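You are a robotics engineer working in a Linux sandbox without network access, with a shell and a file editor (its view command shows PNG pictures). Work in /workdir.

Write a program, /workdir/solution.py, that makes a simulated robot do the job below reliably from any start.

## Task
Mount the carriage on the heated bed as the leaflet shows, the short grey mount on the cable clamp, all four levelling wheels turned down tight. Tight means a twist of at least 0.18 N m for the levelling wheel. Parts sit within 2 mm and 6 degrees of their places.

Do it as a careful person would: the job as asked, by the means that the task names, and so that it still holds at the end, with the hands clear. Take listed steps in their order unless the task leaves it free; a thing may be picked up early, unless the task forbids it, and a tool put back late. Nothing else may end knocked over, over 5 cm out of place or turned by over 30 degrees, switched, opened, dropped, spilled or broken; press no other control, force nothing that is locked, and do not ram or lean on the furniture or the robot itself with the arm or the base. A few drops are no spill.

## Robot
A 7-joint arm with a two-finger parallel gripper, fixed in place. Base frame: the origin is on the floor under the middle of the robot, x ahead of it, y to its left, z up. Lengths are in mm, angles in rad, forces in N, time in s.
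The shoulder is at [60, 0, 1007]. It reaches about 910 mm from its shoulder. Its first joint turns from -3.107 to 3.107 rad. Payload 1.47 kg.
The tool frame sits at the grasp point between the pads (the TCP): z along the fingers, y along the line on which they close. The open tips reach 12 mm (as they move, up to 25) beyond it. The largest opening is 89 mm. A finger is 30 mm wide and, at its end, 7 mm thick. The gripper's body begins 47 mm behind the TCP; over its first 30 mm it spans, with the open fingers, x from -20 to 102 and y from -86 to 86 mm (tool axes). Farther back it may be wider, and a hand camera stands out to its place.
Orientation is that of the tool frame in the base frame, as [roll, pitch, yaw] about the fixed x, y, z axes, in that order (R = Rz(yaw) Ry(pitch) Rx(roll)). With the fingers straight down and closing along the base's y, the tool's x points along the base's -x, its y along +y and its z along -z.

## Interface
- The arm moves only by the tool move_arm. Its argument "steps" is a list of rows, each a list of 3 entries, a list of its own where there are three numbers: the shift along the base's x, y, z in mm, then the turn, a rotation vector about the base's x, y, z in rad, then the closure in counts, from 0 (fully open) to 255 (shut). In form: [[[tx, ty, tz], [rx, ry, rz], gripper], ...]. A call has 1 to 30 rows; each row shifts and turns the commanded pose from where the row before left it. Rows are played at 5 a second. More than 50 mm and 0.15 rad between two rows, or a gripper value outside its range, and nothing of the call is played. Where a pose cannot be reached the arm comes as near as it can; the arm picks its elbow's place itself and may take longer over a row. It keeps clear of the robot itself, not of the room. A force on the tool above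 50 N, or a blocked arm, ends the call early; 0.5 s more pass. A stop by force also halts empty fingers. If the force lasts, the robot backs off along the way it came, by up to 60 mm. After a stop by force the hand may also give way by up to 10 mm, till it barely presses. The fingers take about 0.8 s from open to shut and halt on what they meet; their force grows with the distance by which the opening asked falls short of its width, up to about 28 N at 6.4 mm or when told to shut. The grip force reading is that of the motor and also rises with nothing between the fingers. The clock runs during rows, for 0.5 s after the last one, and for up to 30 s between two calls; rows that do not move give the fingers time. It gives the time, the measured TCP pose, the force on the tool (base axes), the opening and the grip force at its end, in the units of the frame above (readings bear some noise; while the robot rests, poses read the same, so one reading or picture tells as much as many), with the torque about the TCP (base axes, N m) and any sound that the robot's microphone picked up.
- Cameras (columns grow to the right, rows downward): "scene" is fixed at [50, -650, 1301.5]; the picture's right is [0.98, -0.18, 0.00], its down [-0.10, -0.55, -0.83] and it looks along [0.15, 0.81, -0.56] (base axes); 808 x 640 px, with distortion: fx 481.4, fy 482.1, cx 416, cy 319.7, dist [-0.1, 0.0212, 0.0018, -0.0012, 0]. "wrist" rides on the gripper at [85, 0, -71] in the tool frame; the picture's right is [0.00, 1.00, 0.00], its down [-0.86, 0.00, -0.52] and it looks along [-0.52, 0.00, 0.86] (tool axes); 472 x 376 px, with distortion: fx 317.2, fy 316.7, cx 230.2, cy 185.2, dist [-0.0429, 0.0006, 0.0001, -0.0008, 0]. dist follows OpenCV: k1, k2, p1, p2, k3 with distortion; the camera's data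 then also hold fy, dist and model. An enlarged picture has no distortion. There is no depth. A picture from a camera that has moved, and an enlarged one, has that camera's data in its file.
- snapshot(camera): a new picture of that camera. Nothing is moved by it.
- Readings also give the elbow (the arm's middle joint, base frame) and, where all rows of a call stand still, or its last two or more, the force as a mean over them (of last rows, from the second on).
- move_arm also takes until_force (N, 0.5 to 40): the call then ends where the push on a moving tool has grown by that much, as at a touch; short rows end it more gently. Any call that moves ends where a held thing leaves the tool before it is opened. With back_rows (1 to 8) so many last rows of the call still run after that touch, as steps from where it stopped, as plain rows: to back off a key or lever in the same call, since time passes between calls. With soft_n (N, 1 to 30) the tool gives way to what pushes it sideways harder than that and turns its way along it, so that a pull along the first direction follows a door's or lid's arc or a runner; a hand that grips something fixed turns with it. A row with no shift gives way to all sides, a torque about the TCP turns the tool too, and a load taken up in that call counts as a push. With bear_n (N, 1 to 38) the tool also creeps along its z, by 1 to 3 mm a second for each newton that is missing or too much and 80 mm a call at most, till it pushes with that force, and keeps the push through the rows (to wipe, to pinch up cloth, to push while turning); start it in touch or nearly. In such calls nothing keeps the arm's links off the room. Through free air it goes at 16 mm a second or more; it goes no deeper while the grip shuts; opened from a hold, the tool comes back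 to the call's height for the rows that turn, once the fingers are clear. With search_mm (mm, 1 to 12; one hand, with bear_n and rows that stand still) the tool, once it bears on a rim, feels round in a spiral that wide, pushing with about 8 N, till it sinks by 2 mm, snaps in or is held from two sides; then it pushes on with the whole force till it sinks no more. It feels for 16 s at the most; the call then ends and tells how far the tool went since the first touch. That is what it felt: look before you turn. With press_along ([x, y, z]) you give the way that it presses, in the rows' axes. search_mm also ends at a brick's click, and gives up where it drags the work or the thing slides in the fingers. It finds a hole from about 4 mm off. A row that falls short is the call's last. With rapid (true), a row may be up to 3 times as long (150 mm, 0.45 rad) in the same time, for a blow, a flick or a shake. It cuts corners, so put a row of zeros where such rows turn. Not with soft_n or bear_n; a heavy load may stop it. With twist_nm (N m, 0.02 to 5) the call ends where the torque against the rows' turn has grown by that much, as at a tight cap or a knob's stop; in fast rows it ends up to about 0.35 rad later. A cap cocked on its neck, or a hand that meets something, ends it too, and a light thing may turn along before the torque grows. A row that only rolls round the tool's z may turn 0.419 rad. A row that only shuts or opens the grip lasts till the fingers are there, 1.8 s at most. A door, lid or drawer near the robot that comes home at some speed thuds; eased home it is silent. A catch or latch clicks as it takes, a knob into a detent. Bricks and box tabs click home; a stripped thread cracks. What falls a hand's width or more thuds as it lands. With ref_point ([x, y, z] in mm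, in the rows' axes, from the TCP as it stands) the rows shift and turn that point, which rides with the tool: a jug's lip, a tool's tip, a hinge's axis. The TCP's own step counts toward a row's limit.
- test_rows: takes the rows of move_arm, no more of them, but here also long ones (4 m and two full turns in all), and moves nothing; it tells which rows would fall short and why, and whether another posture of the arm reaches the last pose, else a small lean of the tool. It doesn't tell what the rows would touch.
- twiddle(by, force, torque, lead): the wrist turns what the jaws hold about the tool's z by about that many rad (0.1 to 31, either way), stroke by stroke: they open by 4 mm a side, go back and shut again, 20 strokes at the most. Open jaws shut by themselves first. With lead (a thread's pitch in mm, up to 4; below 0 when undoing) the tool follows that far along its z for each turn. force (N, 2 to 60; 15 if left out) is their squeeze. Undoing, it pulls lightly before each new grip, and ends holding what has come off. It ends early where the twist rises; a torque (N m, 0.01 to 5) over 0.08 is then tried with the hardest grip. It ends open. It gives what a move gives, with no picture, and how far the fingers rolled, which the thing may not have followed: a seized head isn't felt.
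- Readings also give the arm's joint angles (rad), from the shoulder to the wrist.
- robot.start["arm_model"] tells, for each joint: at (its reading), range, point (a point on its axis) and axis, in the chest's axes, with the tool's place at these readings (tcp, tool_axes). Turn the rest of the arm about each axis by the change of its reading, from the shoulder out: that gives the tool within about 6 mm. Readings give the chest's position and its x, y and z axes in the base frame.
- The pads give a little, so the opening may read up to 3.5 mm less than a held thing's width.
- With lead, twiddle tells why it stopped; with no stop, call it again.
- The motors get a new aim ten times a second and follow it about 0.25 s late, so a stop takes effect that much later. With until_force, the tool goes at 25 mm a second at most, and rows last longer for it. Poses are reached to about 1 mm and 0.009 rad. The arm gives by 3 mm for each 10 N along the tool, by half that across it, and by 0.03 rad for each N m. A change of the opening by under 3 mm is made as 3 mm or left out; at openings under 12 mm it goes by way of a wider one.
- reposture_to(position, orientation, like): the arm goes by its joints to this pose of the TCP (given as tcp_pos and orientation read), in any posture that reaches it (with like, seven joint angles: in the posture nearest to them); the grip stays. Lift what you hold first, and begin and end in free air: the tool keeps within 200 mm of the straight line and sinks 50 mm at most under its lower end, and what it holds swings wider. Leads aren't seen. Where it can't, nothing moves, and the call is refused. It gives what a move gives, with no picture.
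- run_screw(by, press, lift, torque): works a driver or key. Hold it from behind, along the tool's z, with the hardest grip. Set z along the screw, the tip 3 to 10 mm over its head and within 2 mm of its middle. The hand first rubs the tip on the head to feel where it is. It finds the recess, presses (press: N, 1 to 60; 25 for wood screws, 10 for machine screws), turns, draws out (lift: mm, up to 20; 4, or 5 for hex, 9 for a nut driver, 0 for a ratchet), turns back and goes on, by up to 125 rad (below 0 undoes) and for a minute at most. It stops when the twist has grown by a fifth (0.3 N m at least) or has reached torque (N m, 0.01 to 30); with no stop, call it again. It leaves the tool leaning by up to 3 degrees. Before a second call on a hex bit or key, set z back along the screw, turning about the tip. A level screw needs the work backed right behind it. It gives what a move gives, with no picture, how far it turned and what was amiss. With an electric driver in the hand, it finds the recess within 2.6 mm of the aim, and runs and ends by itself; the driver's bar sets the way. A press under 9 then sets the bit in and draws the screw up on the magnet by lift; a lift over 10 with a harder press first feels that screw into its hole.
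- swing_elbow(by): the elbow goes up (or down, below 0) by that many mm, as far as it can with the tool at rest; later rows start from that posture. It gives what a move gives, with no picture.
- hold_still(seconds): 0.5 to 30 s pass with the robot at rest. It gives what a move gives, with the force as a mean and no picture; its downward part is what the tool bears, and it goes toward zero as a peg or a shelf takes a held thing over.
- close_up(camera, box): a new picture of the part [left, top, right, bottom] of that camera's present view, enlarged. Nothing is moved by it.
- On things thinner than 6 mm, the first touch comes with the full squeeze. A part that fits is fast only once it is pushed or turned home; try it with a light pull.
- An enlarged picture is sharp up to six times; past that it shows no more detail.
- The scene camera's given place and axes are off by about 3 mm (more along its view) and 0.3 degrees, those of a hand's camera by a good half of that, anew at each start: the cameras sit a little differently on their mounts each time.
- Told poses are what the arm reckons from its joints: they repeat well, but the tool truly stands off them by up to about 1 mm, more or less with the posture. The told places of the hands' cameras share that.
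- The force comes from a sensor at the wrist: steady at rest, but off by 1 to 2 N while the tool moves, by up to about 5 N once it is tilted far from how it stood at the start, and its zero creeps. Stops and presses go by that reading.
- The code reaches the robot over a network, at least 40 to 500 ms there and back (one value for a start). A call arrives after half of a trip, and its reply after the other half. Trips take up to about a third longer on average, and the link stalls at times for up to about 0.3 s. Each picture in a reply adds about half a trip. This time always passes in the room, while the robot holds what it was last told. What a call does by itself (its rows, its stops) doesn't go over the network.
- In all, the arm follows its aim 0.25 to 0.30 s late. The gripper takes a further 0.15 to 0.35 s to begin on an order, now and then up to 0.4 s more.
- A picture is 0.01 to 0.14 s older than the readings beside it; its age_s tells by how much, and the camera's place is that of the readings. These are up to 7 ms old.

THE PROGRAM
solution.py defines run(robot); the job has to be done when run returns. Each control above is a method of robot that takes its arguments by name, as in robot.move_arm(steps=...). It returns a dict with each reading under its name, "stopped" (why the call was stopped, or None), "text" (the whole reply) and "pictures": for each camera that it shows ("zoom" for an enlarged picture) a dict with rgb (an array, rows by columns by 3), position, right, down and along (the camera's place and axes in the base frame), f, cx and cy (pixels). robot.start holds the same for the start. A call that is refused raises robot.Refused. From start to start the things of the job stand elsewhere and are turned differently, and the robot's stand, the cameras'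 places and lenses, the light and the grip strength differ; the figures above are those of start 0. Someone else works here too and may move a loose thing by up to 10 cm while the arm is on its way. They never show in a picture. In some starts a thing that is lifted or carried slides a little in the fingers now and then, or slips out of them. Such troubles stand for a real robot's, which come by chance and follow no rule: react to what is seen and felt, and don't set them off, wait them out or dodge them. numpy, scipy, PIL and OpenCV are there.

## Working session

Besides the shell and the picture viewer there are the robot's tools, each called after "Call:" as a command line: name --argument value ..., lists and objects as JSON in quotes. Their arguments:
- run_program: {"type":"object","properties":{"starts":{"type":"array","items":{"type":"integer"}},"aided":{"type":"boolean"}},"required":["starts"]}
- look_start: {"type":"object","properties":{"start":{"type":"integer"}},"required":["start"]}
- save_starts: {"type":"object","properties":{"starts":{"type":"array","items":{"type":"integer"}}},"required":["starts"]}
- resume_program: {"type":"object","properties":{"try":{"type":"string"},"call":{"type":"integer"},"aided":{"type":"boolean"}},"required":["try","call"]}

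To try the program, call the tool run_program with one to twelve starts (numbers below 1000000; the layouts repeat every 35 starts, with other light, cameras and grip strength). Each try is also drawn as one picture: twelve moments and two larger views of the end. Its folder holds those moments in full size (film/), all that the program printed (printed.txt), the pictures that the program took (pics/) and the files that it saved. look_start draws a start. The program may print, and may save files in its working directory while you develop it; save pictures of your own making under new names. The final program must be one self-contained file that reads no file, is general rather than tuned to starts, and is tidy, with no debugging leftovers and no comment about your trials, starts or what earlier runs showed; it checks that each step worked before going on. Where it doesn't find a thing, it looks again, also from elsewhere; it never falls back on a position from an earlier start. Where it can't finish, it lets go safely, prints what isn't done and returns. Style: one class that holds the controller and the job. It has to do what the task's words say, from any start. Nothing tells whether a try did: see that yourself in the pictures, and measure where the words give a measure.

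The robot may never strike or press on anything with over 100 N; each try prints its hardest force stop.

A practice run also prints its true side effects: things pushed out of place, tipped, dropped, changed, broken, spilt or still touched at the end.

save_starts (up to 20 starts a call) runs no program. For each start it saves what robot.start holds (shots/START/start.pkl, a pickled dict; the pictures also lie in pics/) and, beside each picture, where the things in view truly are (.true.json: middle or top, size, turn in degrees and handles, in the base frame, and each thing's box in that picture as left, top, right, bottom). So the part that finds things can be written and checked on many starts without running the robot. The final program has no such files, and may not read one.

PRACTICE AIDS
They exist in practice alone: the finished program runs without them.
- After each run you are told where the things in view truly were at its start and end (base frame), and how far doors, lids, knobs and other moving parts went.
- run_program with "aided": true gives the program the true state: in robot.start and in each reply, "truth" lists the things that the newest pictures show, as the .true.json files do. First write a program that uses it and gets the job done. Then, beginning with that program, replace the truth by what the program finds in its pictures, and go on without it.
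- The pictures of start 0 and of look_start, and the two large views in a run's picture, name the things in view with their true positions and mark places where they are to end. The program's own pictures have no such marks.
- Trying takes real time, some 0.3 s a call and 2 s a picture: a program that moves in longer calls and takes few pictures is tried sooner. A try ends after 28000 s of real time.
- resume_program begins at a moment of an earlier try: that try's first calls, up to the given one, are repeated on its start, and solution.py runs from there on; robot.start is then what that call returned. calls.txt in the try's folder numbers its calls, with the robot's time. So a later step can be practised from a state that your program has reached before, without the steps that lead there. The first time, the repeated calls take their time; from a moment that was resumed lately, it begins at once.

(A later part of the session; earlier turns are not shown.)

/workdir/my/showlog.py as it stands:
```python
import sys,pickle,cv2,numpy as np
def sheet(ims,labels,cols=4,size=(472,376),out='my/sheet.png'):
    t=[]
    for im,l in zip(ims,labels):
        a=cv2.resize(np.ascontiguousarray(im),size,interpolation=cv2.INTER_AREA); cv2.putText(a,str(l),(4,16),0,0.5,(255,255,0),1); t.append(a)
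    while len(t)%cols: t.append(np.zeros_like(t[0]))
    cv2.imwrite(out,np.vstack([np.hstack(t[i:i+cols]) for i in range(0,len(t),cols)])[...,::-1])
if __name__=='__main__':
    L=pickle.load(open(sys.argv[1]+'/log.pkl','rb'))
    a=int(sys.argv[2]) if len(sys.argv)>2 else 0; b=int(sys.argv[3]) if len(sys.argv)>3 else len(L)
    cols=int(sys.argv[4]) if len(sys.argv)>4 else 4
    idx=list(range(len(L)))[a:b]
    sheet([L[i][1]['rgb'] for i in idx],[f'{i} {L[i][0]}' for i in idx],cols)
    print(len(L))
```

Call:
run_program --starts '[7]' --aided true

```text
start 7: the program ran to its end; ended at 104 s after 76 calls; force stops 0; side effects: none; picture: runs/006_start7/film.png
truly, at the start (base frame, mm): cable clamp middle [558.0, 49.0, 746.0], turned -58.0 degrees; short bed mount middle [679.0, 286.0, 747.0], turned 157.0 degrees; tall bed mount middle [200.0, 431.0, 749.0], turned -24.0 degrees; tall bed mount middle [383.0, 404.0, 749.0], turned -102.0 degrees; tall bed mount middle [273.0, 385.0, 749.0], turned -139.0 degrees; bed carriage middle [615.0, 193.0, 751.0], turned 132.0 degrees; levelling wheel middle [254.0, 447.0, 746.0], turned -134.0 degrees; levelling wheel middle [507.0, 102.0, 746.0], turned -62.0 degrees; levelling wheel middle [362.0, 470.0, 746.0], turned 21.0 degrees; levelling wheel middle [593.0, 466.0, 746.0], turned 99.0 degrees; heated bed middle [481.0, 339.0, 766.0], turned -45.0 degrees
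truly, at the end (base frame, mm): cable clamp middle [558.0, 49.0, 746.0], turned -58.0 degrees; short bed mount middle [679.0, 286.0, 747.0], turned 157.0 degrees; tall bed mount middle [200.0, 431.0, 749.0], turned -24.0 degrees; tall bed mount middle [383.0, 404.0, 749.0], turned -102.0 degrees; tall bed mount middle [273.0, 385.0, 749.0], turned -139.0 degrees; bed carriage middle [615.0, 193.0, 751.0], turned 132.0 degrees; levelling wheel middle [254.0, 447.0, 746.0], turned -134.0 degrees; levelling wheel middle [507.0, 102.0, 746.0], turned -62.0 degrees; levelling wheel middle [362.0, 470.0, 746.0], turned 21.0 degrees; levelling wheel middle [593.0, 466.0, 746.0], turned 99.0 degrees; heated bed middle [481.0, 339.0, 766.0], turned -45.0 degrees; folded teal t-shirt middle [758.0, -23.0, 771.0], turned -44.0 degrees; folded teal t-shirt middle [761.0, -14.0, 750.0], turned -46.0 degrees; blue t-shirt middle [952.0, 155.0, 765.0], its own corners (two of the hem, then the upper outer ends) [[892.0, 94.0, 742.0], [974.0, 130.0, 754.0], [865.0, 210.0, 741.0], [993.0, 92.0, 741.0]], the middle of its top edge [937.0, 264.0, 743.0], 19% lying open
01] yaw -0.807 F [-0.5, -0.3, 0.4] T [0.06, -0.07, 0.0] op 0.0 20.4 ["stopped in row 8: the force on the tool changed by as much as was asked; the commanded pose now lies on the row's line, as far along as the tool got"] stopped in row 8: the force on the tool changed by as much as was asked; the commanded pose now lies on the row's line, as far along as the tool got
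rows | t 62.2 p [419.8 200.4 764.4] z [-0.004 -0.001] yaw -0.807 F [-0.7, -0.2, 0.4] T [0.05, -0.11, 0.0] op 0.0 20.7 ['mean force: [-0.53, -0.32, 0.47]'] 
go [420 200 850] (0.4s) | t 63.2 p [419.3 199.7 850. ] z [0.009 0.006] yaw -0.796 F [-0.2, 0.0, 0.5] T [0.06, -0.05, -0.01] op 74.8 0.0 [] 
go [635.262 172.138 901.696] (0.6s) | t 65.1 p [636.  172.3 901.3] z [-0.337  0.342] yaw -0.800 F [-0.4, -1.1, 0.3] T [0.13, -0.07, -0.07] op 88.8 0.1 [] 
go [509.991 301.122 874.241] (0.9s) | t 68.1 p [510.3 300.4 874.3] z [ 0.339 -0.343] yaw -0.798 F [-0.1, 0.1, -0.3] T [-0.02, -0.03, 0.0] op 88.8 0.0 [] 
go [490.603 107.896 874.241] (1.1s) | t 71.8 p [489.1 108.5 874.2] z [0.396 0.267] yaw 0.601 F [0.1, -0.5, 0.1] T [0.07, 0.01, 0.03] op 88.8 0.0 [] 
go [635.642 238.103 896.456] (1.4s) | t 76.4 p [635.6 237.1 896.7] z [-0.004 -0.   ] yaw -2.006 F [-0.2, -0.3, 0.0] T [0.05, -0.03, 0.01] op 88.8 0.0 [] 
go [581.029  25.289 811.78 ] (0.9s) | t 79.1 p [580.8  25.3 812.3] z [-0.331  0.351] yaw -0.791 F [-0.3, -1.0, 0.9] T [0.07, -0.1, -0.06] op 88.8 0.1 [] 
go [507.199 101.307 829.002] (0.7s) | t 81.4 p [506.7 100.9 829.4] z [ 0.333 -0.346] yaw -0.809 F [-0.6, 0.1, -0.7] T [-0.05, -0.1, 0.01] op 88.8 0.0 [] 
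go [497.82    7.829 829.002] (1.6s) | t 86.2 p [498.8   9.8 829.9] z [0.407 0.255] yaw 0.573 F [0.9, -0.8, 0.1] T [0.06, 0.11, 0.06] op 88.8 0.0 [] 
go [559.252  51.736 819.452] (1.4s) | t 90.9 p [559.5  51.7 818.8] z [0.004 0.   ] yaw -2.000 F [-0.4, -0.4, 0.1] T [0.06, -0.07, 0.0] op 88.8 0.1 [] 
go [530.029  78.289 811.78 ] (0.8s) | t 93.6 p [530.2  78.5 812.5] z [-0.333  0.346] yaw -0.798 F [-0.5, -0.1, 0.2] T [0.01, -0.07, -0.02] op 88.8 0.0 [] 
go [456.199 154.307 829.002] (0.7s) | t 95.9 p [455.9 155.1 829.4] z [ 0.336 -0.349] yaw -0.809 F [0.0, 0.4, 0.2] T [-0.02, 0.01, -0.03] op 88.8 0.0 [] 
go [446.82   60.829 829.002] (1.1s) | t 99.1 p [446.7  60.5 828.9] z [0.389 0.273] yaw 0.604 F [-0.5, -0.8, -0.2] T [0.11, -0.08, 0.02] op 88.8 0.1 [] 
go [508.252 104.736 819.452] (1.4s) | t 103.6 p [507.7 103.8 819.8] z [-0.006 -0.005] yaw -2.001 F [-0.4, -0.2, 0.4] T [0.04, -0.07, 0.0] op 88.8 0.0 []
```

```bash
cd /workdir && R=$(ls -d runs/* | tail -1) && cat $R/printed.txt | cut -c1-260; python3 my/showlog.py $R
```

```text
go [420. 200. 850.] (0.7s) | t 2.0 p [420.3 199.1 849.8] z [-0.006 -0.002] yaw -0.805 F [-0.1, -0.5, -0.2] T [0.07, -0.02, 0.0] op 88.8 0.0 [] 
go [420. 200. 850.] (0.3s) | t 2.8 p [419.2 201.3 849.4] z [0.006 0.003] yaw -0.794 F [-0.1, 0.2, -0.2] T [-0.03, 0.0, 0.0] op 88.8 0.0 [] 
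go [420. 200. 850.] (0.3s) | t 3.6 p [420.4 199.7 850.3] z [ 0.004 -0.003] yaw -0.805 F [-0.4, -0.2, 0.0] T [0.03, -0.07, -0.01] op 88.8 0.0 [] 
go [420. 200. 850.] (0.3s) | t 4.4 p [420.5 199.6 850.4] z [-0.005 -0.   ] yaw -0.796 F [0.1, -0.2, 0.1] T [0.04, 0.02, -0.01] op 88.8 0.1 [] 
go [420. 200. 850.] (0.3s) | t 5.2 p [419.9 201.1 849.4] z [-0.005  0.   ] yaw -0.805 F [-0.2, -0.3, 0.1] T [0.06, -0.03, 0.01] op 88.8 0.0 [] 
zero rows
rows | t 6.0 p [420.  201.  849.5] z [-0.005  0.   ] yaw -0.805 F [-0.2, -0.6, 0.1] T [0.1, -0.02, 0.0] op 88.8 0.0 ['mean force: [-0.13, -0.21, 0.23]'] 
rows | t 6.8 p [420.  201.  849.5] z [-0.005  0.   ] yaw -0.805 F [-0.1, -0.3, 0.4] T [0.05, 0.0, 0.0] op 88.8 0.0 ['mean force: [-0.13, -0.22, 0.27]'] 
rows | t 7.6 p [420.  201.  849.5] z [-0.005  0.   ] yaw -0.805 F [-0.2, -0.3, 0.1] T [0.06, -0.02, 0.0] op 88.8 0.1 ['mean force: [-0.15, -0.21, 0.24]'] 
small steps
rows | t 8.4 p [420.  201.  849.5] z [-0.005  0.   ] yaw -0.805 F [-0.1, -0.2, 0.3] T [0.05, -0.01, 0.01] op 88.8 0.0 [] 
rows | t 9.2 p [420.8 200.7 849.4] z [-0.005  0.   ] yaw -0.805 F [-0.1, 0.1, 0.2] T [0.0, -0.02, 0.0] op 88.8 0.0 [] 
rows | t 10.0 p [420.7 200.8 849.4] z [-0.005  0.   ] yaw -0.805 F [-0.1, 0.2, 0.1] T [-0.02, -0.01, 0.0] op 88.8 0.1 [] 
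rows | t 10.8 p [420.7 200.8 849.4] z [-0.005  0.   ] yaw -0.805 F [0.0, 0.1, 0.2] T [-0.01, 0.0, 0.0] op 88.8 0.1 [] 
rows | t 11.6 p [420.7 200.8 849.4] z [-0.005  0.   ] yaw -0.805 F [-0.2, 0.2, 0.1] T [-0.02, -0.03, 0.0] op 88.8 0.0 [] 
rows | t 12.4 p [421.7 200.1 849.6] z [-0.005  0.   ] yaw -0.805 F [0.0, 0.0, -0.3] T [0.01, 0.01, 0.0] op 88.8 0.1 [] 
rows | t 13.2 p [421.8 200.6 847.9] z [-0.005  0.   ] yaw -0.805 F [0.0, 0.0, 0.0] T [0.0, 0.0, -0.01] op 88.8 0.0 [] 
rows | t 13.9 p [421.7 200.4 846.3] z [-0.005  0.   ] yaw -0.805 F [-0.4, 0.2, 0.0] T [-0.03, -0.05, 0.0] op 88.8 0.0 [] 
rows | t 14.7 p [421.6 200.2 844.4] z [-0.005  0.   ] yaw -0.805 F [-0.4, -0.2, 0.2] T [0.03, -0.06, 0.0] op 88.8 0.1 [] 
rows | t 15.5 p [421.6 200.2 842.3] z [-0.005  0.   ] yaw -0.805 F [-0.3, -0.2, -0.3] T [0.04, -0.05, -0.01] op 88.8 0.0 [] 
rows | t 16.3 p [421.6 200.1 840.1] z [-0.005  0.   ] yaw -0.805 F [-0.5, -0.7, -0.3] T [0.12, -0.06, -0.01] op 88.8 0.1 [] 
rows | t 17.1 p [421.7 200.1 838.2] z [-0.005  0.   ] yaw -0.805 F [-0.5, -0.3, 0.3] T [0.05, -0.08, 0.0] op 88.8 0.0 [] 
multi
rows | t 19.7 p [421.1 200.4 817.3] z [-0.005  0.   ] yaw -0.805 F [-0.5, -0.3, 0.1] T [0.05, -0.07, 0.0] op 88.8 0.0 [] 
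rows | t 22.3 p [421.8 200.6 838.2] z [-0.005  0.   ] yaw -0.805 F [-0.2, 0.0, -0.1] T [0.0, -0.03, -0.01] op 88.8 0.1 [] 
rows | t 25.5 p [421.5 200.7 817.6] z [-0.005  0.   ] yaw -0.805 F [0.3, -0.6, 0.0] T [0.1, 0.04, 0.0] op 88.8 0.1 ['mean force: [0.03, -0.45, 0.04]'] 
clock: 25.5
tcp_pos: [421.5, 200.7, 817.6]
orientation: [-3.138, -0.004, 2.337]
force: [0.3, -0.6, 0.0]
mean force: [0.03, -0.45, 0.04]
ft_torque: [0.1, 0.04, 0.0]
opening: 88.8
gripper_force: 0.1
joint angles: [0.646, 0.073, -0.14, 2.436, 0.021, 0.635, -1.848]
elbow: [122.9, 38.3, 1294.9]
joints allow a turn about the tool's z of: [4.887, -1.222]
chest position: [-0.0, 0.0, 1006.8]
chest axes: [[1.0, 0.0, 0.0], [0.0, 1.0, 0.0], [0.0, 0.0, 1.0]]
finger length
go [420 200 775] (0.5s) | t 27.3 p [420.  200.1 775.1] z [ 0.007 -0.   ] yaw -0.798 F [-0.6, -0.4, -0.2] T [0.07, -0.09, 0.0] op 88.8 0.0 ['mean force: [-0.22, -0.17, -0.1]'] 
go [420 200 745] (1.0s) | t 29.9 p [419.8 200.  761.9] z [0.008 0.001] yaw -0.798 F [-0.7, -0.6, 0.9] T [0.09, -0.08, 0.0] op 88.8 0.0 ["stopped in row 9: the force on the tool changed by as much as was asked; the commanded pose now lies on the row's line, as 
rows | t 31.1 p [420.  200.2 762. ] z [0.008 0.001] yaw -0.798 F [-0.7, -0.5, 0.6] T [0.08, -0.08, 0.0] op 88.8 0.0 ['mean force: [-0.56, -0.42, 0.6]'] 
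go [420 200 775] (0.6s) | t 32.9 p [420.5 199.7 774.2] z [0.    0.005] yaw -0.798 F [-0.1, -0.4, -0.1] T [0.07, -0.02, -0.01] op 68.0 0.0 ['mean force: [-0.19, -0.35, -0.02]'] 
go [420 200 745] (0.8s) | t 35.4 p [420.5 199.7 761.5] z [-0.003 -0.003] yaw -0.798 F [-0.7, -0.5, 0.4] T [0.08, -0.09, 0.0] op 68.0 0.0 ["stopped in row 9: the force on the tool changed by as much as was asked; the commanded pose now lies on the row's line, a
rows | t 36.6 p [420.6 199.7 761.5] z [-0.003 -0.003] yaw -0.798 F [-0.7, -0.3, 0.3] T [0.07, -0.11, 0.0] op 68.0 0.2 ['mean force: [-0.56, -0.43, 0.27]'] 
go [420 200 775] (0.5s) | t 38.4 p [419.6 199.4 774.8] z [-0.003 -0.003] yaw -0.807 F [-0.5, -0.6, 0.0] T [0.09, -0.07, -0.01] op 46.8 0.1 ['mean force: [-0.38, -0.46, 0.1]'] 
go [420 200 745] (0.7s) | t 40.6 p [419.6 199.7 763.2] z [-0.001  0.003] yaw -0.807 F [-0.6, 0.1, 0.6] T [0.02, -0.09, 0.0] op 46.8 0.0 ["stopped in row 8: the force on the tool changed by as much as was asked; the commanded pose now lies on the row's line, as
rows | t 41.8 p [419.6 199.6 763.2] z [-0.001  0.003] yaw -0.807 F [-0.7, -0.1, 0.2] T [0.06, -0.09, 0.0] op 46.8 0.0 ['mean force: [-0.45, 0.07, 0.43]'] 
go [420 200 775] (0.5s) | t 43.6 p [419.7 200.4 774.6] z [-0.001  0.003] yaw -0.798 F [-0.1, -1.1, -0.1] T [0.17, -0.02, 0.0] op 32.8 0.1 ['mean force: [-0.27, -0.77, 0.02]'] 
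go [420 200 745] (0.7s) | t 45.7 p [419.8 200.6 764.7] z [-0.001  0.003] yaw -0.798 F [0.0, -0.5, 1.1] T [0.06, -0.01, 0.0] op 32.8 0.4 ["stopped in row 7: the force on the tool changed by as much as was asked; the commanded pose now lies on the row's line, as
rows | t 46.9 p [419.7 200.5 764.7] z [-0.001  0.003] yaw -0.798 F [0.1, -0.6, 0.6] T [0.1, -0.01, 0.01] op 32.8 0.1 ['mean force: [0.11, -0.39, 0.6]'] 
go [420 200 775] (0.5s) | t 48.7 p [419.9 200.  775. ] z [ 0.005 -0.005] yaw -0.798 F [-0.6, -0.3, -0.1] T [0.05, -0.09, 0.0] op 18.8 0.0 ['mean force: [-0.64, -0.36, 0.06]'] 
go [420 200 745] (0.6s) | t 50.8 p [420.1 200.2 765.3] z [ 0.003 -0.004] yaw -0.798 F [-0.1, -0.1, 0.7] T [0.04, -0.02, 0.0] op 18.8 0.1 ["stopped in row 7: the force on the tool changed by as much as was asked; the commanded pose now lies on the row's line, a
rows | t 52.0 p [420.  200.1 765.3] z [ 0.005 -0.005] yaw -0.798 F [-0.4, -0.4, 0.4] T [0.08, -0.06, 0.0] op 18.8 0.1 ['mean force: [-0.14, -0.23, 0.62]'] 
go [420 200 775] (0.5s) | t 53.8 p [419.6 199.9 774.3] z [-0.004 -0.001] yaw -0.798 F [0.1, -0.5, -0.2] T [0.08, 0.01, 0.0] op 8.0 0.1 ['mean force: [-0.21, -0.47, 0.08]'] 
go [420 200 745] (0.6s) | t 55.9 p [420.6 199.6 764.9] z [-0.004 -0.001] yaw -0.798 F [-0.4, -0.5, 0.5] T [0.06, -0.04, 0.0] op 7.5 0.0 ["stopped in row 7: the force on the tool changed by as much as was asked; the commanded pose now lies on the row's line, as
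rows | t 57.0 p [420.7 199.6 764.9] z [-0.004 -0.001] yaw -0.798 F [0.0, -0.3, 0.3] T [0.06, -0.01, 0.0] op 8.0 0.0 ['mean force: [-0.18, -0.38, 0.37]'] 
go [420 200 775] (0.6s) | t 58.8 p [419.5 200.3 774.6] z [-0.004 -0.001] yaw -0.807 F [-0.2, -0.7, 0.1] T [0.12, -0.04, 0.0] op 0.0 20.8 ['mean force: [-0.28, -0.6, 0.07]'] 
go [420 200 745] (1.5s) | t 61.0 p [419.8 200.4 764.4] z [-0.004 -0.001] yaw -0.807 F [-0.5, -0.3, 0.4] T [0.06, -0.07, 0.0] op 0.0 20.4 ["stopped in row 8: the force on the tool changed by as much as was asked; the commanded pose now lies on the row's line, a
rows | t 62.2 p [419.8 200.4 764.4] z [-0.004 -0.001] yaw -0.807 F [-0.7, -0.2, 0.4] T [0.05, -0.11, 0.0] op 0.0 20.7 ['mean force: [-0.53, -0.32, 0.47]'] 
go [420 200 850] (0.4s) | t 63.2 p [419.3 199.7 850. ] z [0.009 0.006] yaw -0.796 F [-0.2, 0.0, 0.5] T [0.06, -0.05, -0.01] op 74.8 0.0 [] 
go [635.262 172.138 901.696] (0.6s) | t 65.1 p [636.  172.3 901.3] z [-0.337  0.342] yaw -0.800 F [-0.4, -1.1, 0.3] T [0.13, -0.07, -0.07] op 88.8 0.1 [] 
go [509.991 301.122 874.241] (0.9s) | t 68.1 p [510.3 300.4 874.3] z [ 0.339 -0.343] yaw -0.798 F [-0.1, 0.1, -0.3] T [-0.02, -0.03, 0.0] op 88.8 0.0 [] 
go [490.603 107.896 874.241] (1.1s) | t 71.8 p [489.1 108.5 874.2] z [0.396 0.267] yaw 0.601 F [0.1, -0.5, 0.1] T [0.07, 0.01, 0.03] op 88.8 0.0 [] 
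go [635.642 238.103 896.456] (1.4s) | t 76.4 p [635.6 237.1 896.7] z [-0.004 -0.   ] yaw -2.006 F [-0.2, -0.3, 0.0] T [0.05, -0.03, 0.01] op 88.8 0.0 [] 
go [581.029  25.289 811.78 ] (0.9s) | t 79.1 p [580.8  25.3 812.3] z [-0.331  0.351] yaw -0.791 F [-0.3, -1.0, 0.9] T [0.07, -0.1, -0.06] op 88.8 0.1 [] 
go [507.199 101.307 829.002] (0.7s) | t 81.4 p [506.7 100.9 829.4] z [ 0.333 -0.346] yaw -0.809 F [-0.6, 0.1, -0.7] T [-0.05, -0.1, 0.01] op 88.8 0.0 [] 
go [497.82    7.829 829.002] (1.6s) | t 86.2 p [498.8   9.8 829.9] z [0.407 0.255] yaw 0.573 F [0.9, -0.8, 0.1] T [0.06, 0.11, 0.06] op 88.8 0.0 [] 
go [559.252  51.736 819.452] (1.4s) | t 90.9 p [559.5  51.7 818.8] z [0.004 0.   ] yaw -2.000 F [-0.4, -0.4, 0.1] T [0.06, -0.07, 0.0] op 88.8 0.1 [] 
go [530.029  78.289 811.78 ] (0.8s) | t 93.6 p [530.2  78.5 812.5] z [-0.333  0.346] yaw -0.798 F [-0.5, -0.1, 0.2] T [0.01, -0.07, -0.02] op 88.8 0.0 [] 
go [456.199 154.307 829.002] (0.7s) | t 95.9 p [455.9 155.1 829.4] z [ 0.336 -0.349] yaw -0.809 F [0.0, 0.4, 0.2] T [-0.02, 0.01, -0.03] op 88.8 0.0 [] 
go [446.82   60.829 829.002] (1.1s) | t 99.1 p [446.7  60.5 828.9] z [0.389 0.273] yaw 0.604 F [-0.5, -0.8, -0.2] T [0.11, -0.08, 0.02] op 88.8 0.1 [] 
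go [508.252 104.736 819.452] (1.4s) | t 103.6 p [507.7 103.8 819.8] z [-0.006 -0.005] yaw -2.001 F [-0.4, -0.2, 0.4] T [0.04, -0.07, 0.0] op 88.8 0.0 [] 
19
```

View /workdir/my/sheet.png

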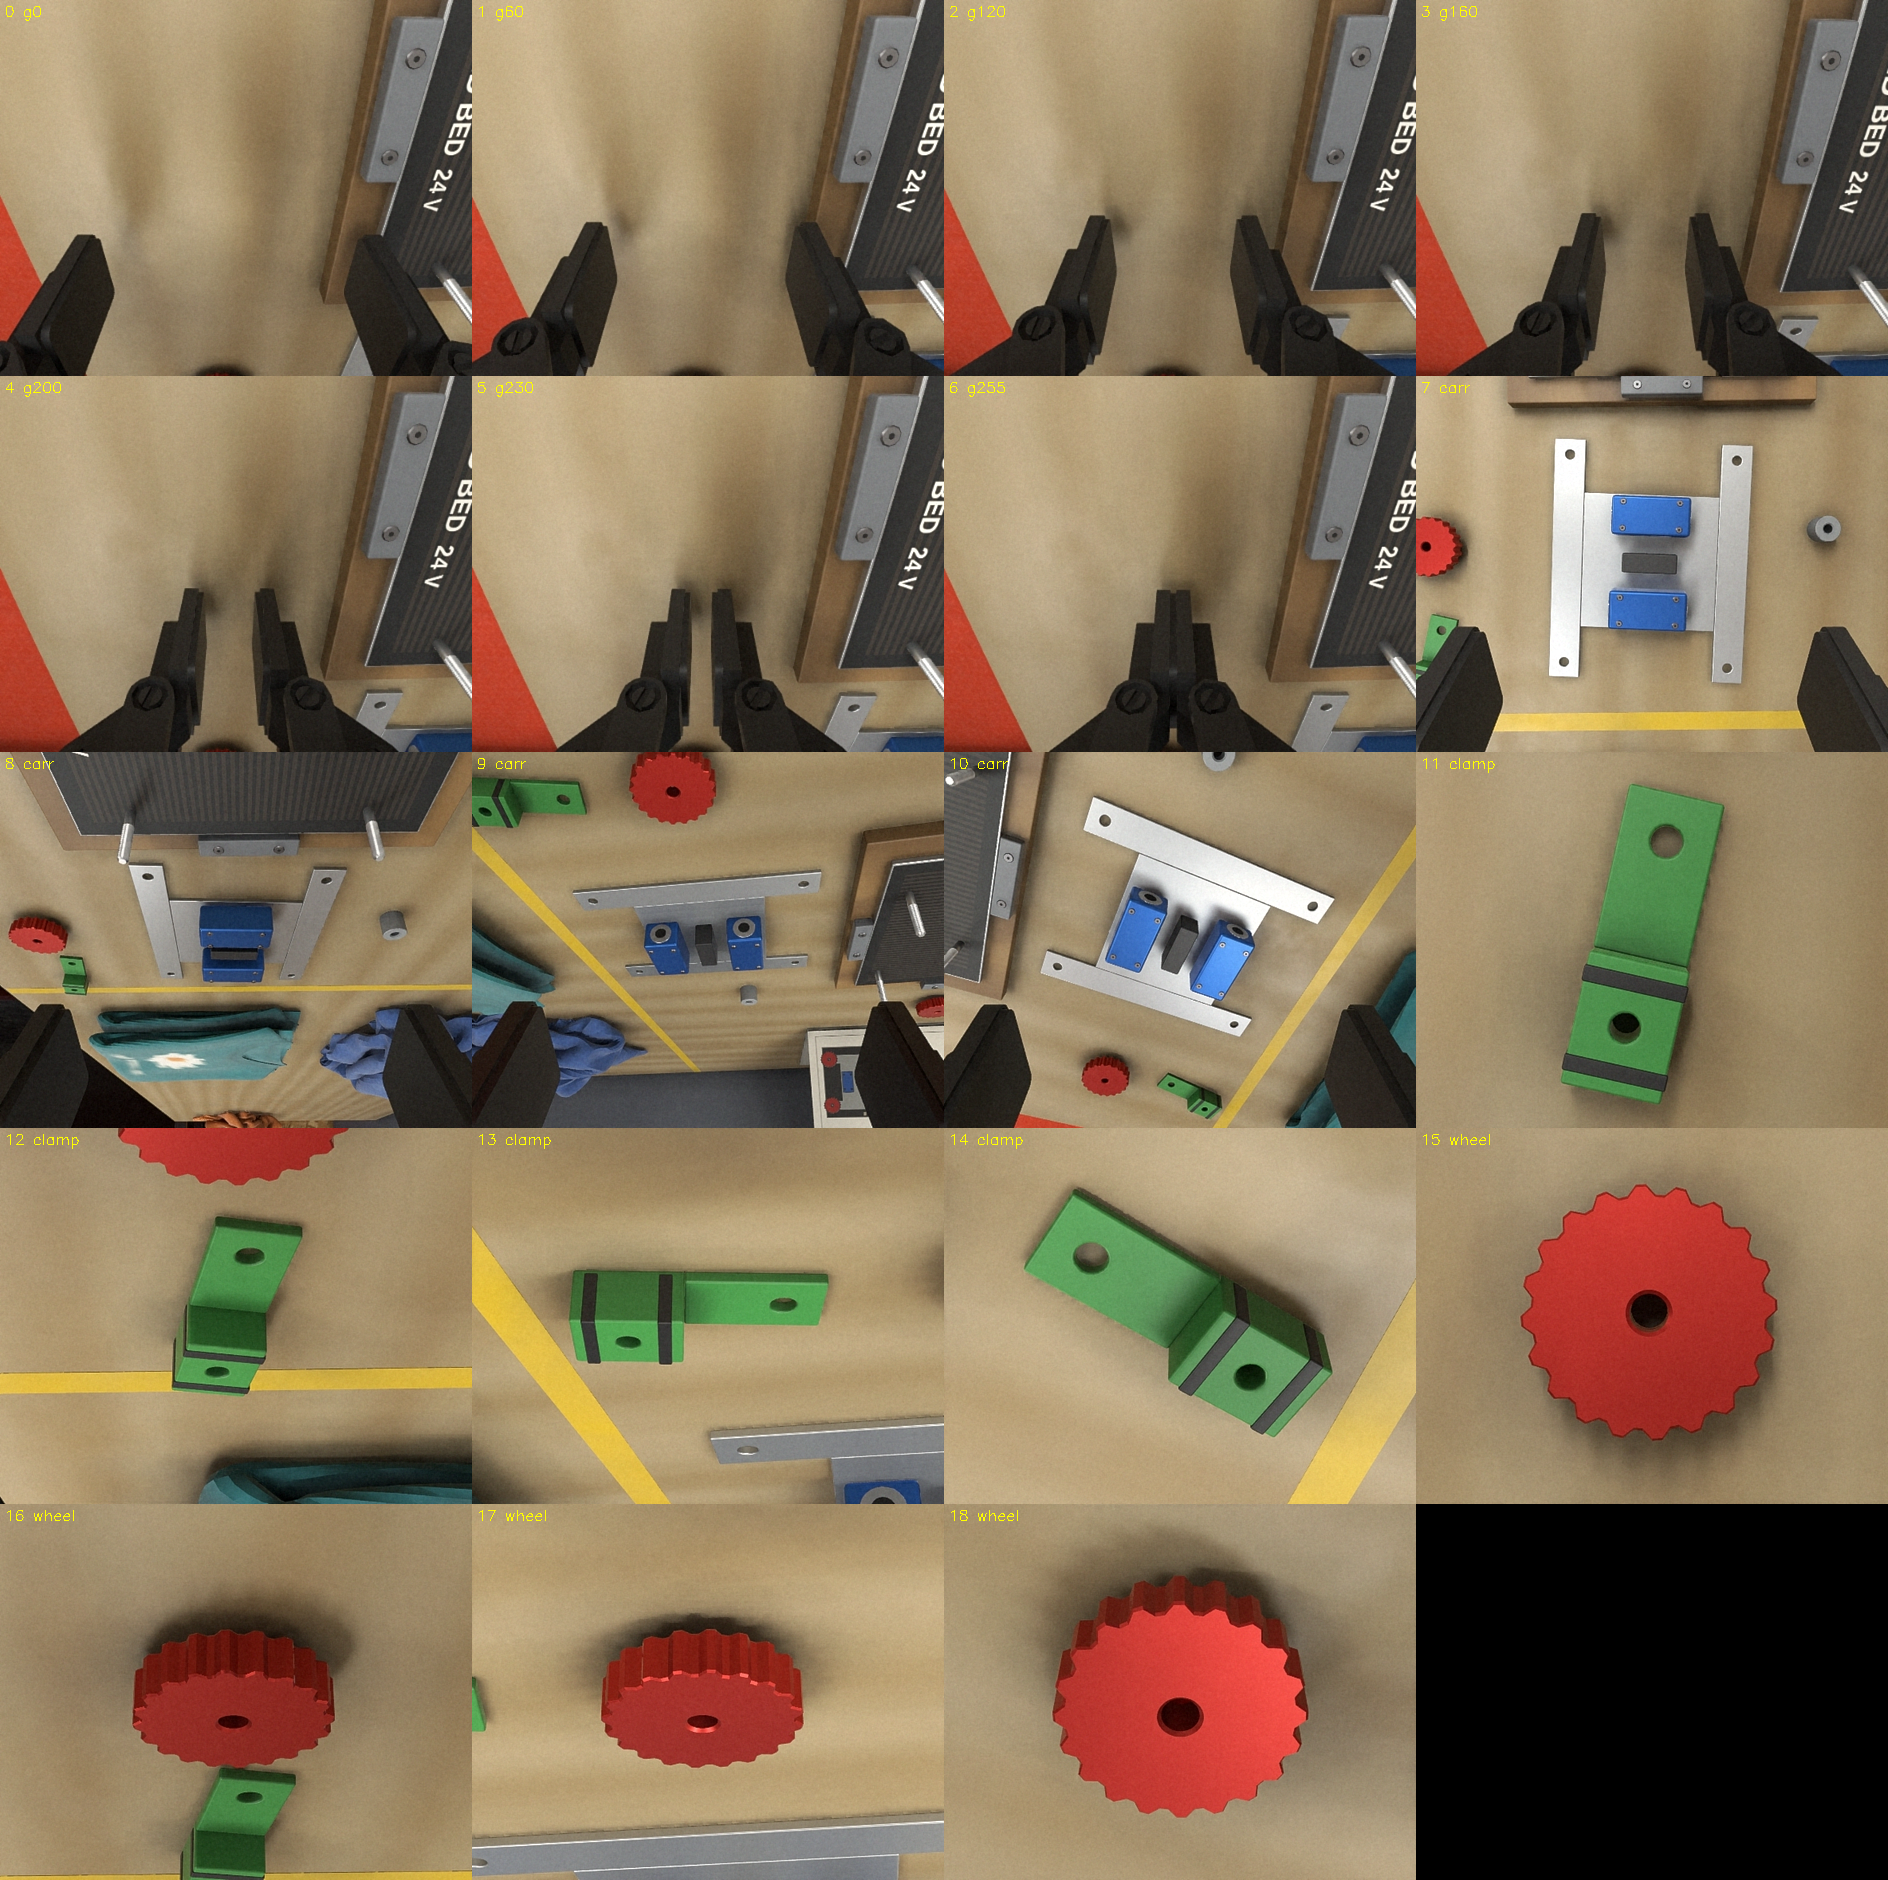

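```bash
cd /workdir && cat my/base.py > solution.py; cat >> solution.py <<'E'
def run(robot):
    rng=np.random.default_rng(0)
    cmd=np.array(robot.start['tcp_pos'],float); Rc=Rot.from_euler('xyz',robot.start['orientation']).as_matrix()
    L=[]
    def mv(d,w=(0,0,0),n=1,tag=''):
        nonlocal cmd,Rc
        d=np.array(d,float); w=np.array(w,float)
        r=robot.move_arm(steps=[[list(d/n),list(w/n),0]]*n)
        cmd=cmd+d; Rc=Rot.from_rotvec(w).as_matrix()@Rc
        R=Rot.from_euler('xyz',r['orientation']).as_matrix()
        L.append((tag,cmd.copy(),np.array(r['tcp_pos']),Rot.from_matrix(R@Rc.T).as_rotvec(),r['joint angles']))
    mv([150,-20,-230],[0,0,-0.8],8,'big')
    for i in range(16): mv([0.2,0,0],tag='x')
    for i in range(12): mv([0,-0.3,0],tag='y')
    for i in range(8): mv([0,0,0],[0,0,0.002],tag='yaw')
    for i in range(8): mv([0,0,0],[0.002,0,0],tag='rx')
    for i in range(8):
        d=rng.normal(size=3)*4; mv(d,tag='away'); mv(-d,tag='back')
    for i in range(3):
        mv([0,0,-25],n=10,tag='down'); mv([0,0,25],n=2,tag='up')
    pickle.dump(L,open('err.pkl','wb'))
E
```

```text
(no output)
```

Call:
run_program --starts '[7]'

```text
start 7: the program ran to its end; ended at 62 s after 67 calls; force stops 0; side effects: none; picture: runs/007_start7/film.png
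truly, at the start (base frame, mm): cable clamp middle [558.0, 49.0, 746.0], turned -58.0 degrees; short bed mount middle [679.0, 286.0, 747.0], turned 157.0 degrees; tall bed mount middle [200.0, 431.0, 749.0], turned -24.0 degrees; tall bed mount middle [383.0, 404.0, 749.0], turned -102.0 degrees; tall bed mount middle [273.0, 385.0, 749.0], turned -139.0 degrees; bed carriage middle [615.0, 193.0, 751.0], turned 132.0 degrees; levelling wheel middle [254.0, 447.0, 746.0], turned -134.0 degrees; levelling wheel middle [507.0, 102.0, 746.0], turned -62.0 degrees; levelling wheel middle [362.0, 470.0, 746.0], turned 21.0 degrees; levelling wheel middle [593.0, 466.0, 746.0], turned 99.0 degrees; heated bed middle [481.0, 339.0, 766.0], turned -45.0 degrees
truly, at the end (base frame, mm): cable clamp middle [558.0, 49.0, 746.0], turned -58.0 degrees; short bed mount middle [679.0, 286.0, 747.0], turned 157.0 degrees; tall bed mount middle [200.0, 431.0, 749.0], turned -24.0 degrees; tall bed mount middle [383.0, 404.0, 749.0], turned -102.0 degrees; tall bed mount middle [273.0, 385.0, 749.0], turned -139.0 degrees; bed carriage middle [615.0, 193.0, 751.0], turned 132.0 degrees; levelling wheel middle [254.0, 447.0, 746.0], turned -134.0 degrees; levelling wheel middle [507.0, 102.0, 746.0], turned -62.0 degrees; levelling wheel middle [362.0, 470.0, 746.0], turned 21.0 degrees; levelling wheel middle [593.0, 466.0, 746.0], turned 99.0 degrees; heated bed middle [481.0, 339.0, 766.0], turned -45.0 degrees; leaflet middle [661.0, 643.0, 873.0], turned -47.0 degrees
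```

```bash
cd /workdir && R=$(ls -d runs/* | tail -1) && python3 - $R <<'E'
import pickle,sys,numpy as np
np.set_printoptions(precision=1,suppress=True,linewidth=200)
for t,c,p,w,q in pickle.load(open(sys.argv[1]+'/err.pkl','rb')): print(t,p,p-c,np.round(w*1000))
E
```

```text
big [475.9 339.6 832.8] [-0.4  0.5  0.2] [ 3. -0. -0.]
x [476.7 339.2 832.7] [0.2 0.1 0.1] [ 3. -0. -0.]
x [476.6 339.3 832.7] [-0.1  0.2  0.1] [ 3. -0. -0.]
x [476.6 339.3 832.7] [-0.3  0.2  0.1] [ 3. -0. -0.]
x [477.9 338.9 831.5] [ 0.8 -0.2 -1.1] [ 3. -0. -0.]
x [477.9 339.  831.7] [ 0.6 -0.1 -0.9] [ 3. -0. -0.]
x [477.9 339.  831.6] [ 0.4 -0.1 -1. ] [ 3. -0. -0.]
x [477.9 339.  831.6] [ 0.2 -0.1 -1. ] [ 3. -0. -0.]
x [477.8 339.  831.6] [-0.1 -0.1 -1. ] [ 3. -0. -0.]
x [477.9 339.  831.6] [-0.2 -0.1 -1. ] [ 3. -0. -0.]
x [479.2 339.6 831.7] [ 0.9  0.5 -0.9] [ 3. -0. -0.]
x [479.1 339.6 831.7] [ 0.6  0.5 -0.9] [ 3. -0. -0.]
x [479.2 339.6 831.7] [ 0.5  0.5 -0.9] [ 3. -0. -0.]
x [479.2 339.6 831.7] [ 0.3  0.5 -0.9] [ 3. -0. -0.]
x [479.2 339.6 831.7] [ 0.1  0.5 -0.9] [ 3. -0. -0.]
x [480.3 338.9 831.9] [ 1.  -0.2 -0.7] [ 3. -0. -0.]
x [480.2 339.  831.8] [ 0.7 -0.1 -0.8] [ 3. -0. -0.]
y [480.2 339.  831.8] [ 0.7  0.2 -0.8] [ 3. -0. -0.]
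y [480.2 339.  831.8] [ 0.7  0.5 -0.8] [ 3. -0. -0.]
y [479.8 338.  831.6] [ 0.3 -0.2 -1. ] [ 3. -0. -0.]
y [479.8 338.1 831.7] [ 0.3  0.2 -0.9] [ 3. -0. -0.]
y [479.8 338.1 831.6] [ 0.3  0.5 -1. ] [ 3. -0. -0.]
y [480.3 336.7 831.6] [ 0.8 -0.6 -1. ] [ 3. -0. -0.]
y [480.2 336.9 831.7] [ 0.7 -0.1 -0.9] [ 3. -0. -0.]
y [480.2 336.9 831.6] [ 0.7  0.2 -1. ] [ 3. -0. -0.]
y [480.2 336.9 831.6] [ 0.7  0.5 -1. ] [ 3. -0. -0.]
y [480.  335.9 831.8] [ 0.5 -0.2 -0.8] [ 3. -0. -0.]
y [479.9 336.  831.8] [ 0.4  0.2 -0.8] [ 3. -0. -0.]
y [479.9 335.9 831.7] [ 0.4  0.4 -0.9] [ 3. -0. -0.]
yaw [479.9 336.  831.7] [ 0.4  0.5 -0.9] [ 3. -0. -2.]
yaw [479.9 336.  831.7] [ 0.4  0.5 -0.9] [ 3. -0. -4.]
yaw [479.9 336.  831.7] [ 0.4  0.5 -0.9] [ 3. -0. -6.]
yaw [480.  336.  831.7] [ 0.5  0.5 -0.9] [ 3. -0.  1.]
yaw [479.9 336.  831.7] [ 0.4  0.5 -0.9] [ 3. -0. -1.]
yaw [479.9 336.  831.7] [ 0.4  0.5 -0.9] [ 3. -0. -3.]
yaw [479.9 336.  831.7] [ 0.4  0.5 -0.9] [ 3. -0. -5.]
yaw [479.9 336.  831.7] [ 0.4  0.5 -0.9] [ 3. -0. -7.]
rx [479.9 336.  831.8] [ 0.4  0.5 -0.8] [1. 0. 2.]
rx [479.9 336.  831.8] [ 0.4  0.5 -0.8] [-1.  0.  2.]
rx [479.9 336.  831.8] [ 0.4  0.5 -0.8] [-3.  0.  2.]
rx [479.9 336.  831.8] [ 0.4  0.5 -0.8] [-5. -0.  2.]
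rx [480.  335.8 831.8] [ 0.5  0.3 -0.8] [ 1. -4.  2.]
rx [479.9 335.8 831.8] [ 0.4  0.3 -0.8] [-1. -4.  2.]
rx [479.9 335.9 831.8] [ 0.4  0.4 -0.8] [-3. -4.  2.]
rx [479.9 335.8 831.8] [ 0.4  0.3 -0.8] [-5. -4.  2.]
away [480.8 335.4 835. ] [ 0.8  0.4 -0.2] [-5. -4.  2.]
back [480.  335.8 832.3] [ 0.5  0.3 -0.3] [-5. -4.  3.]
away [480.3 334.  833.9] [ 0.4  0.6 -0.1] [-5. -4.  2.]
back [479.8 335.7 831.6] [ 0.3  0.2 -1. ] [-5. -4.  2.]
away [484.9 339.7 829.1] [ 0.2  0.4 -0.7] [-5. -4.  2.]
back [479.8 335.8 832.2] [ 0.3  0.3 -0.4] [-2.  0.  2.]
away [474.9 333.6 832.3] [ 0.5  0.6 -0.5] [-0.  1.  2.]
back [480.2 335.6 832.8] [0.7 0.1 0.2] [-0.  1.  2.]
away [471.1 335.  827.6] [ 0.9  0.4 -0. ] [-0.  1.  2.]
back [479.8 335.6 832.4] [ 0.3  0.1 -0.2] [0. 4. 2.]
away [476.9 333.6 831.2] [ 0.3  0.3 -0.1] [-1.  2.  1.]
back [480.  335.3 832.3] [ 0.5 -0.2 -0.3] [0. 1. 1.]
away [481.7 339.5 831.2] [ 0.6 -0.2 -0.9] [-1.  2.  1.]
back [480.5 335.5 832.7] [1.  0.  0.1] [0. 1. 1.]
away [485.6 332.7 833.7] [ 0.6 -0.1 -0.3] [0. 1. 1.]
back [480.1 335.2 832.6] [ 0.6 -0.3  0. ] [0. 1. 1.]
down [480.1 335.8 807. ] [ 0.6  0.3 -0.6] [-1.  2.  1.]
up [479.9 335.7 832.1] [ 0.4  0.2 -0.5] [0. 1. 1.]
down [480.1 335.7 806.7] [ 0.6  0.2 -0.9] [-1.  2.  1.]
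up [480.  335.6 832.1] [ 0.5  0.1 -0.5] [0. 1. 1.]
down [480.2 335.8 807.2] [ 0.7  0.3 -0.4] [-1.  2.  1.]
up [479.5 335.6 832.2] [ 0.   0.1 -0.4] [0. 1. 1.]
```

```bash
cd /workdir && cat > my/ba.py <<'E'
import pickle,numpy as np,cv2
from scipy.optimize import least_squares
from scipy.spatial.transform import Rotation as Rot
np.set_printoptions(precision=2,suppress=True,linewidth=200)
A=pickle.load(open('runs/005_start7/log.pkl','rb')); B=pickle.load(open('runs/006_start7/log.pkl','rb'))
def pose(p,c):
    R=np.c_[p['right'],p['down'],p['along']]
    return R@Rot.from_rotvec(c[3:6]).as_matrix(), p['position']+R@c[:3]
def proj(p,c,X):
    R,t=pose(p,c); d=(np.asarray(X)-t)@R
    return np.stack([p['cx']+p['f']*d[...,0]/d[...,2],p['cy']+p['f']*d[...,1]/d[...,2]],-1)
def T(i,x,y): return (x-472*(i%4),y-376*(i//4))
obs={ # name: [(log,i,x,y)] sheet coordinates
'c_mp':[(A,1,832,182),(A,6,1352,433),(A,11,None,None)],
'c_pp':[(A,2,1226,220),(A,7,1763,549),(A,12,383,1210)],
'c_pm':[(A,3,1497,84),(A,8,116,931),(A,13,660,1352)],
'c_mm':[(A,9,526,813),(A,14,1052,1315)],
's_mp':[(A,1,724,228),(A,6,1189,599),(A,11,1642,971)],
's_pp':[(A,2,1170,233),(A,7,1653,612),(A,12,254,1364)],
's_pm':[(A,3,1629,239),(A,8,224,992),(A,13,713,1365)],
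's_mm':[(A,4,240,595),(A,9,689,973),(A,14,1157,1358)],
'pin':[(A,1,515,277),(A,11,1829,1099)],
'r1':[(A,1,672,58),(A,6,1070,475),(A,11,1553,936)],
'r2':[(A,1,748,140),(A,6,1224,472),(A,11,1659,818)],
'cl_h1':[(A,16,254,1591),(B,11,1665,841),(B,12,249,1256),(B,13,783,1304),(B,14,1091,1258)],
'cl_h2':[(A,16,212,1780),(B,11,1624,1027),(B,12,217,1372),(B,13,628,1342),(B,14,1250,1377)],
'wh':[(A,17,704,1659),(B,15,1648,1313),(B,16,233,1722),(B,17,703,1724),(B,18,1180,1717)],
'ca1':[(A,15,1557,1207),(B,7,1570,454),(B,8,148,877),(B,9,803,884),(B,10,1312,906)],
'ca2':[(A,15,1747,1212),(B,7,1736,461),(B,8,327,880),(B,10,1234,1024)],
'ca3':[(A,15,1719,1393),(B,7,1727,668),(B,8,291,975),(B,10,1058,966)],
'ca4':[(A,15,1573,1390),(B,7,1564,662),(B,8,171,974),(B,9,593,901),(B,10,1105,820)],
}
obs={k:[o for o in v if o[2] is not None] for k,v in obs.items()}
names=list(obs)
def res(x):
    r=[]
    for j,n in enumerate(names):
        for L,i,u,v in obs[n]:
            p=L[i][1]; X=x[6+3*j:9+3*j]
            r+=list((proj(p,x[:6],X)-T(i,u,v))*np.linalg.norm(X-p['position'])/p['f'])
    return np.r_[r,x[:3]/2*0.2,x[3:6]/0.003*0.2]
x0=np.r_[np.zeros(6),np.tile([500,250,750.],len(names))]
s=least_squares(res,x0); cal=s.x[:6]
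P={n:s.x[6+3*j:9+3*j] for j,n in enumerate(names)}
def ortho(p,c,centre,yaw,half,resn=0.1):
    g=np.arange(-half[0],half[0],resn); h=np.arange(half[1],-half[1],-resn)
    U,V=np.meshgrid(g,h); X=np.stack([U,V,0*U],-1)@Rot.from_rotvec([0,0,yaw]).as_matrix().T+centre
    m=proj(p,c,X).astype(np.float32)
    return cv2.remap(p['rgb'],m[...,0],m[...,1],cv2.INTER_CUBIC)
if __name__=='__main__':
    print('cal',cal[:3],cal[3:]*1000,'rms',np.sqrt(np.mean(s.fun**2)))
    Bc=np.mean([P[k] for k in P if k.startswith('c_')],0); R=Rot.from_rotvec([0,0,-np.pi/4]).as_matrix()
    print(Bc)
    for n in names: print(n,P[n],(P[n]-Bc)@R)
    print(np.linalg.norm((P['cl_h1']-P['cl_h2'])[:2]),[np.linalg.norm(P[f'ca{i+1}']-P[f'ca{(i+1)%4+1}']) for i in range(4)])
E
python3 my/ba.py
```

```text
cal [  50.09   -0.97 -347.04] [-309.04  -29.43  371.51] rms 14.181340611174345
[ 487.03  356.1  1010.69]
c_mp [ 530.05  531.87 1022.17] [-93.88 154.7   11.49]
c_pp [ 669.92  284.28 1034.49] [180.1   78.53  23.81]
c_pm [ 417.22  196.4  1019.56] [  63.56 -162.29    8.87]
c_mm [330.95 411.84 966.52] [-149.78  -70.95  -44.16]
s_mp [ 517.83  494.75 1030.61] [-76.27 119.82  19.93]
s_pp [ 621.2   275.28 1056.73] [152.01  37.72  46.04]
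s_pm [ 442.72  212.03 1044.28] [  70.53 -133.21   33.59]
s_mm [357.5  404.63 988.94] [-125.91  -57.28  -21.75]
pin [ 553.01  442.83 1009.39] [-14.68 107.98  -1.3 ]
r1 [493.81 498.02 996.44] [-95.56 105.15 -14.25]
r2 [ 524.6   513.72 1004.58] [-84.89 138.02  -6.1 ]
cl_h1 [553.93  85.54 907.46] [ 238.61 -144.01 -103.23]
cl_h2 [572.24  15.72 928.43] [ 300.94 -180.44  -82.26]
wh [507.79 106.24 916.53] [ 191.35 -162.    -94.16]
ca1 [581.75 274.   927.3 ] [125.03   8.92 -83.39]
ca2 [685.39 302.3  945.92] [178.3  102.22 -64.76]
ca3 [ 617.21  231.09 1009.72] [180.44   3.66  -0.96]
ca4 [586.   158.19 930.98] [209.92 -69.96 -79.7 ]
72.18857440464988 [np.float64(109.03569865967478), np.float64(117.42840962040052), np.float64(111.7504651874406), np.float64(115.9434710387364)]
```

```bash
cd /workdir && python3 - <<'E'
s=open('my/ba.py').read()
s=s.replace(",(B,9,803,884),(B,10,1312,906)]","]").replace(",(B,10,1234,1024)]","]").replace(",(B,10,1058,966)]","]").replace(",(B,9,593,901),(B,10,1105,820)]","]")
s=s.replace("least_squares(res,x0)","least_squares(res,x0,loss='soft_l1',f_scale=0.5)")
s=s.replace("    print(Bc)","    print(Bc, np.sort(np.abs(s.fun))[-8:])")
open('my/ba.py','w').write(s)
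E
python3 my/ba.py
```

```text
cal [ 1.66  0.52 -0.2 ] [-1.15 -4.82  4.31] rms 0.2678481749746492
[481.28 338.73 752.97] [0.57 0.59 0.6  0.62 0.68 0.78 0.98 1.15]
c_mp [481.87 453.93 752.99] [-81.04  81.87   0.01]
c_pp [596.57 337.89 752.27] [82.12 80.92 -0.7 ]
c_pm [480.49 223.4  753.01] [ 80.99 -82.11   0.04]
c_mm [366.19 339.71 753.62] [-82.07 -80.69   0.65]
s_mp [472.11 425.06 781.8 ] [-67.52  54.56  28.83]
s_pp [567.76 328.22 781.13] [68.58 53.72 28.16]
s_pm [490.66 252.62 782.19] [ 67.53 -54.26  29.22]
s_mm [395.31 349.24 782.14] [-68.22 -53.36  29.17]
pin [495.83 400.98 760.14] [-33.73  54.3    7.16]
r1 [457.93 423.04 753.53] [-76.13  43.1    0.55]
r2 [473.42 438.16 753.18] [-75.86  64.75   0.21]
cl_h1 [548.6   63.98 741.47] [ 241.88 -146.67  -11.5 ]
cl_h2 [566.25  34.92 751.46] [ 274.91 -154.74   -1.51]
wh [507.84 102.24 752.05] [ 186.01 -148.44   -0.92]
ca1 [529.32 207.6  742.91] [126.69 -58.75 -10.07]
ca2 [609.44 278.89 741.92] [132.94  48.31 -11.06]
ca3 [699.58 177.9  742.09] [268.08  40.64 -10.88]
ca4 [619.52 106.12 742.42] [262.23 -66.73 -10.55]
34.001225233482465 [np.float64(107.24701585137721), np.float64(135.36335804459551), np.float64(107.52568160542536), np.float64(135.77829873544695)]
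```

```bash
cd /workdir && cat > my/o1.py <<'E'
import sys; sys.path.insert(0,'my')
from ba import *
def grid(im,half,res,step,lab):
    im=im.copy()
    for ax in (0,1):
        for v in np.arange(-int(half[ax]//step)*step,half[ax],step):
            q=int(round((v+half[0])/res if ax==0 else (half[1]-v)/res))
            L=14 if v%lab==0 else 6
            if ax==0:
                for y0 in (0,int(half[1]/res)): cv2.line(im,(q,y0),(q,y0+L),(255,255,0),1)
                if v%lab==0: cv2.putText(im,str(int(v)),(q-8,28),0,0.4,(255,255,255),1)
            else:
                for x0 in (0,int(half[0]/res)): cv2.line(im,(x0,q),(x0+L,q),(255,255,0),1)
                if v%lab==0: cv2.putText(im,str(int(v)),(16,q+4),0,0.4,(255,255,255),1)
    return im
C=np.mean([P[f'ca{i}'] for i in (1,2,3,4)],0); d=P['ca4']-P['ca1']+P['ca3']-P['ca2']; yaw=np.arctan2(d[1],d[0])
a=grid(ortho(B[7][1],cal,C,yaw,(85,70),0.2),(85,70),0.2,2,10)
b=grid(ortho(B[7][1],cal,C+[0,0,20],yaw,(50,35),0.1),(50,35),0.1,1,5)
d=P['cl_h2']-P['cl_h1']; yw=np.arctan2(d[1],d[0]); H=P['cl_h1']+0.5*d
c=grid(ortho(B[11][1],cal,np.r_[H[:2],P['cl_h1'][2]],yw,(32,14),0.07),(32,14),0.07,1,5)
e=grid(ortho(B[11][1],cal,np.r_[H[:2],P['cl_h2'][2]],yw,(32,14),0.07),(32,14),0.07,1,5)
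w=grid(ortho(B[15][1],cal,P['wh'],0,(22,22),0.055),(22,22),0.055,1,5)
def pad(x,W,H): return np.pad(x,((0,H-x.shape[0]),(0,W-x.shape[1]),(0,0)))
top=np.hstack([pad(a,850,702),pad(b,1002,702)])
bot=np.hstack([pad(np.vstack([c,e]),930,804),pad(w,922,804)])
cv2.imwrite('my/sheet.png',np.vstack([top,bot])[...,::-1])
E
python3 my/o1.py
```

```text
(no output)
```

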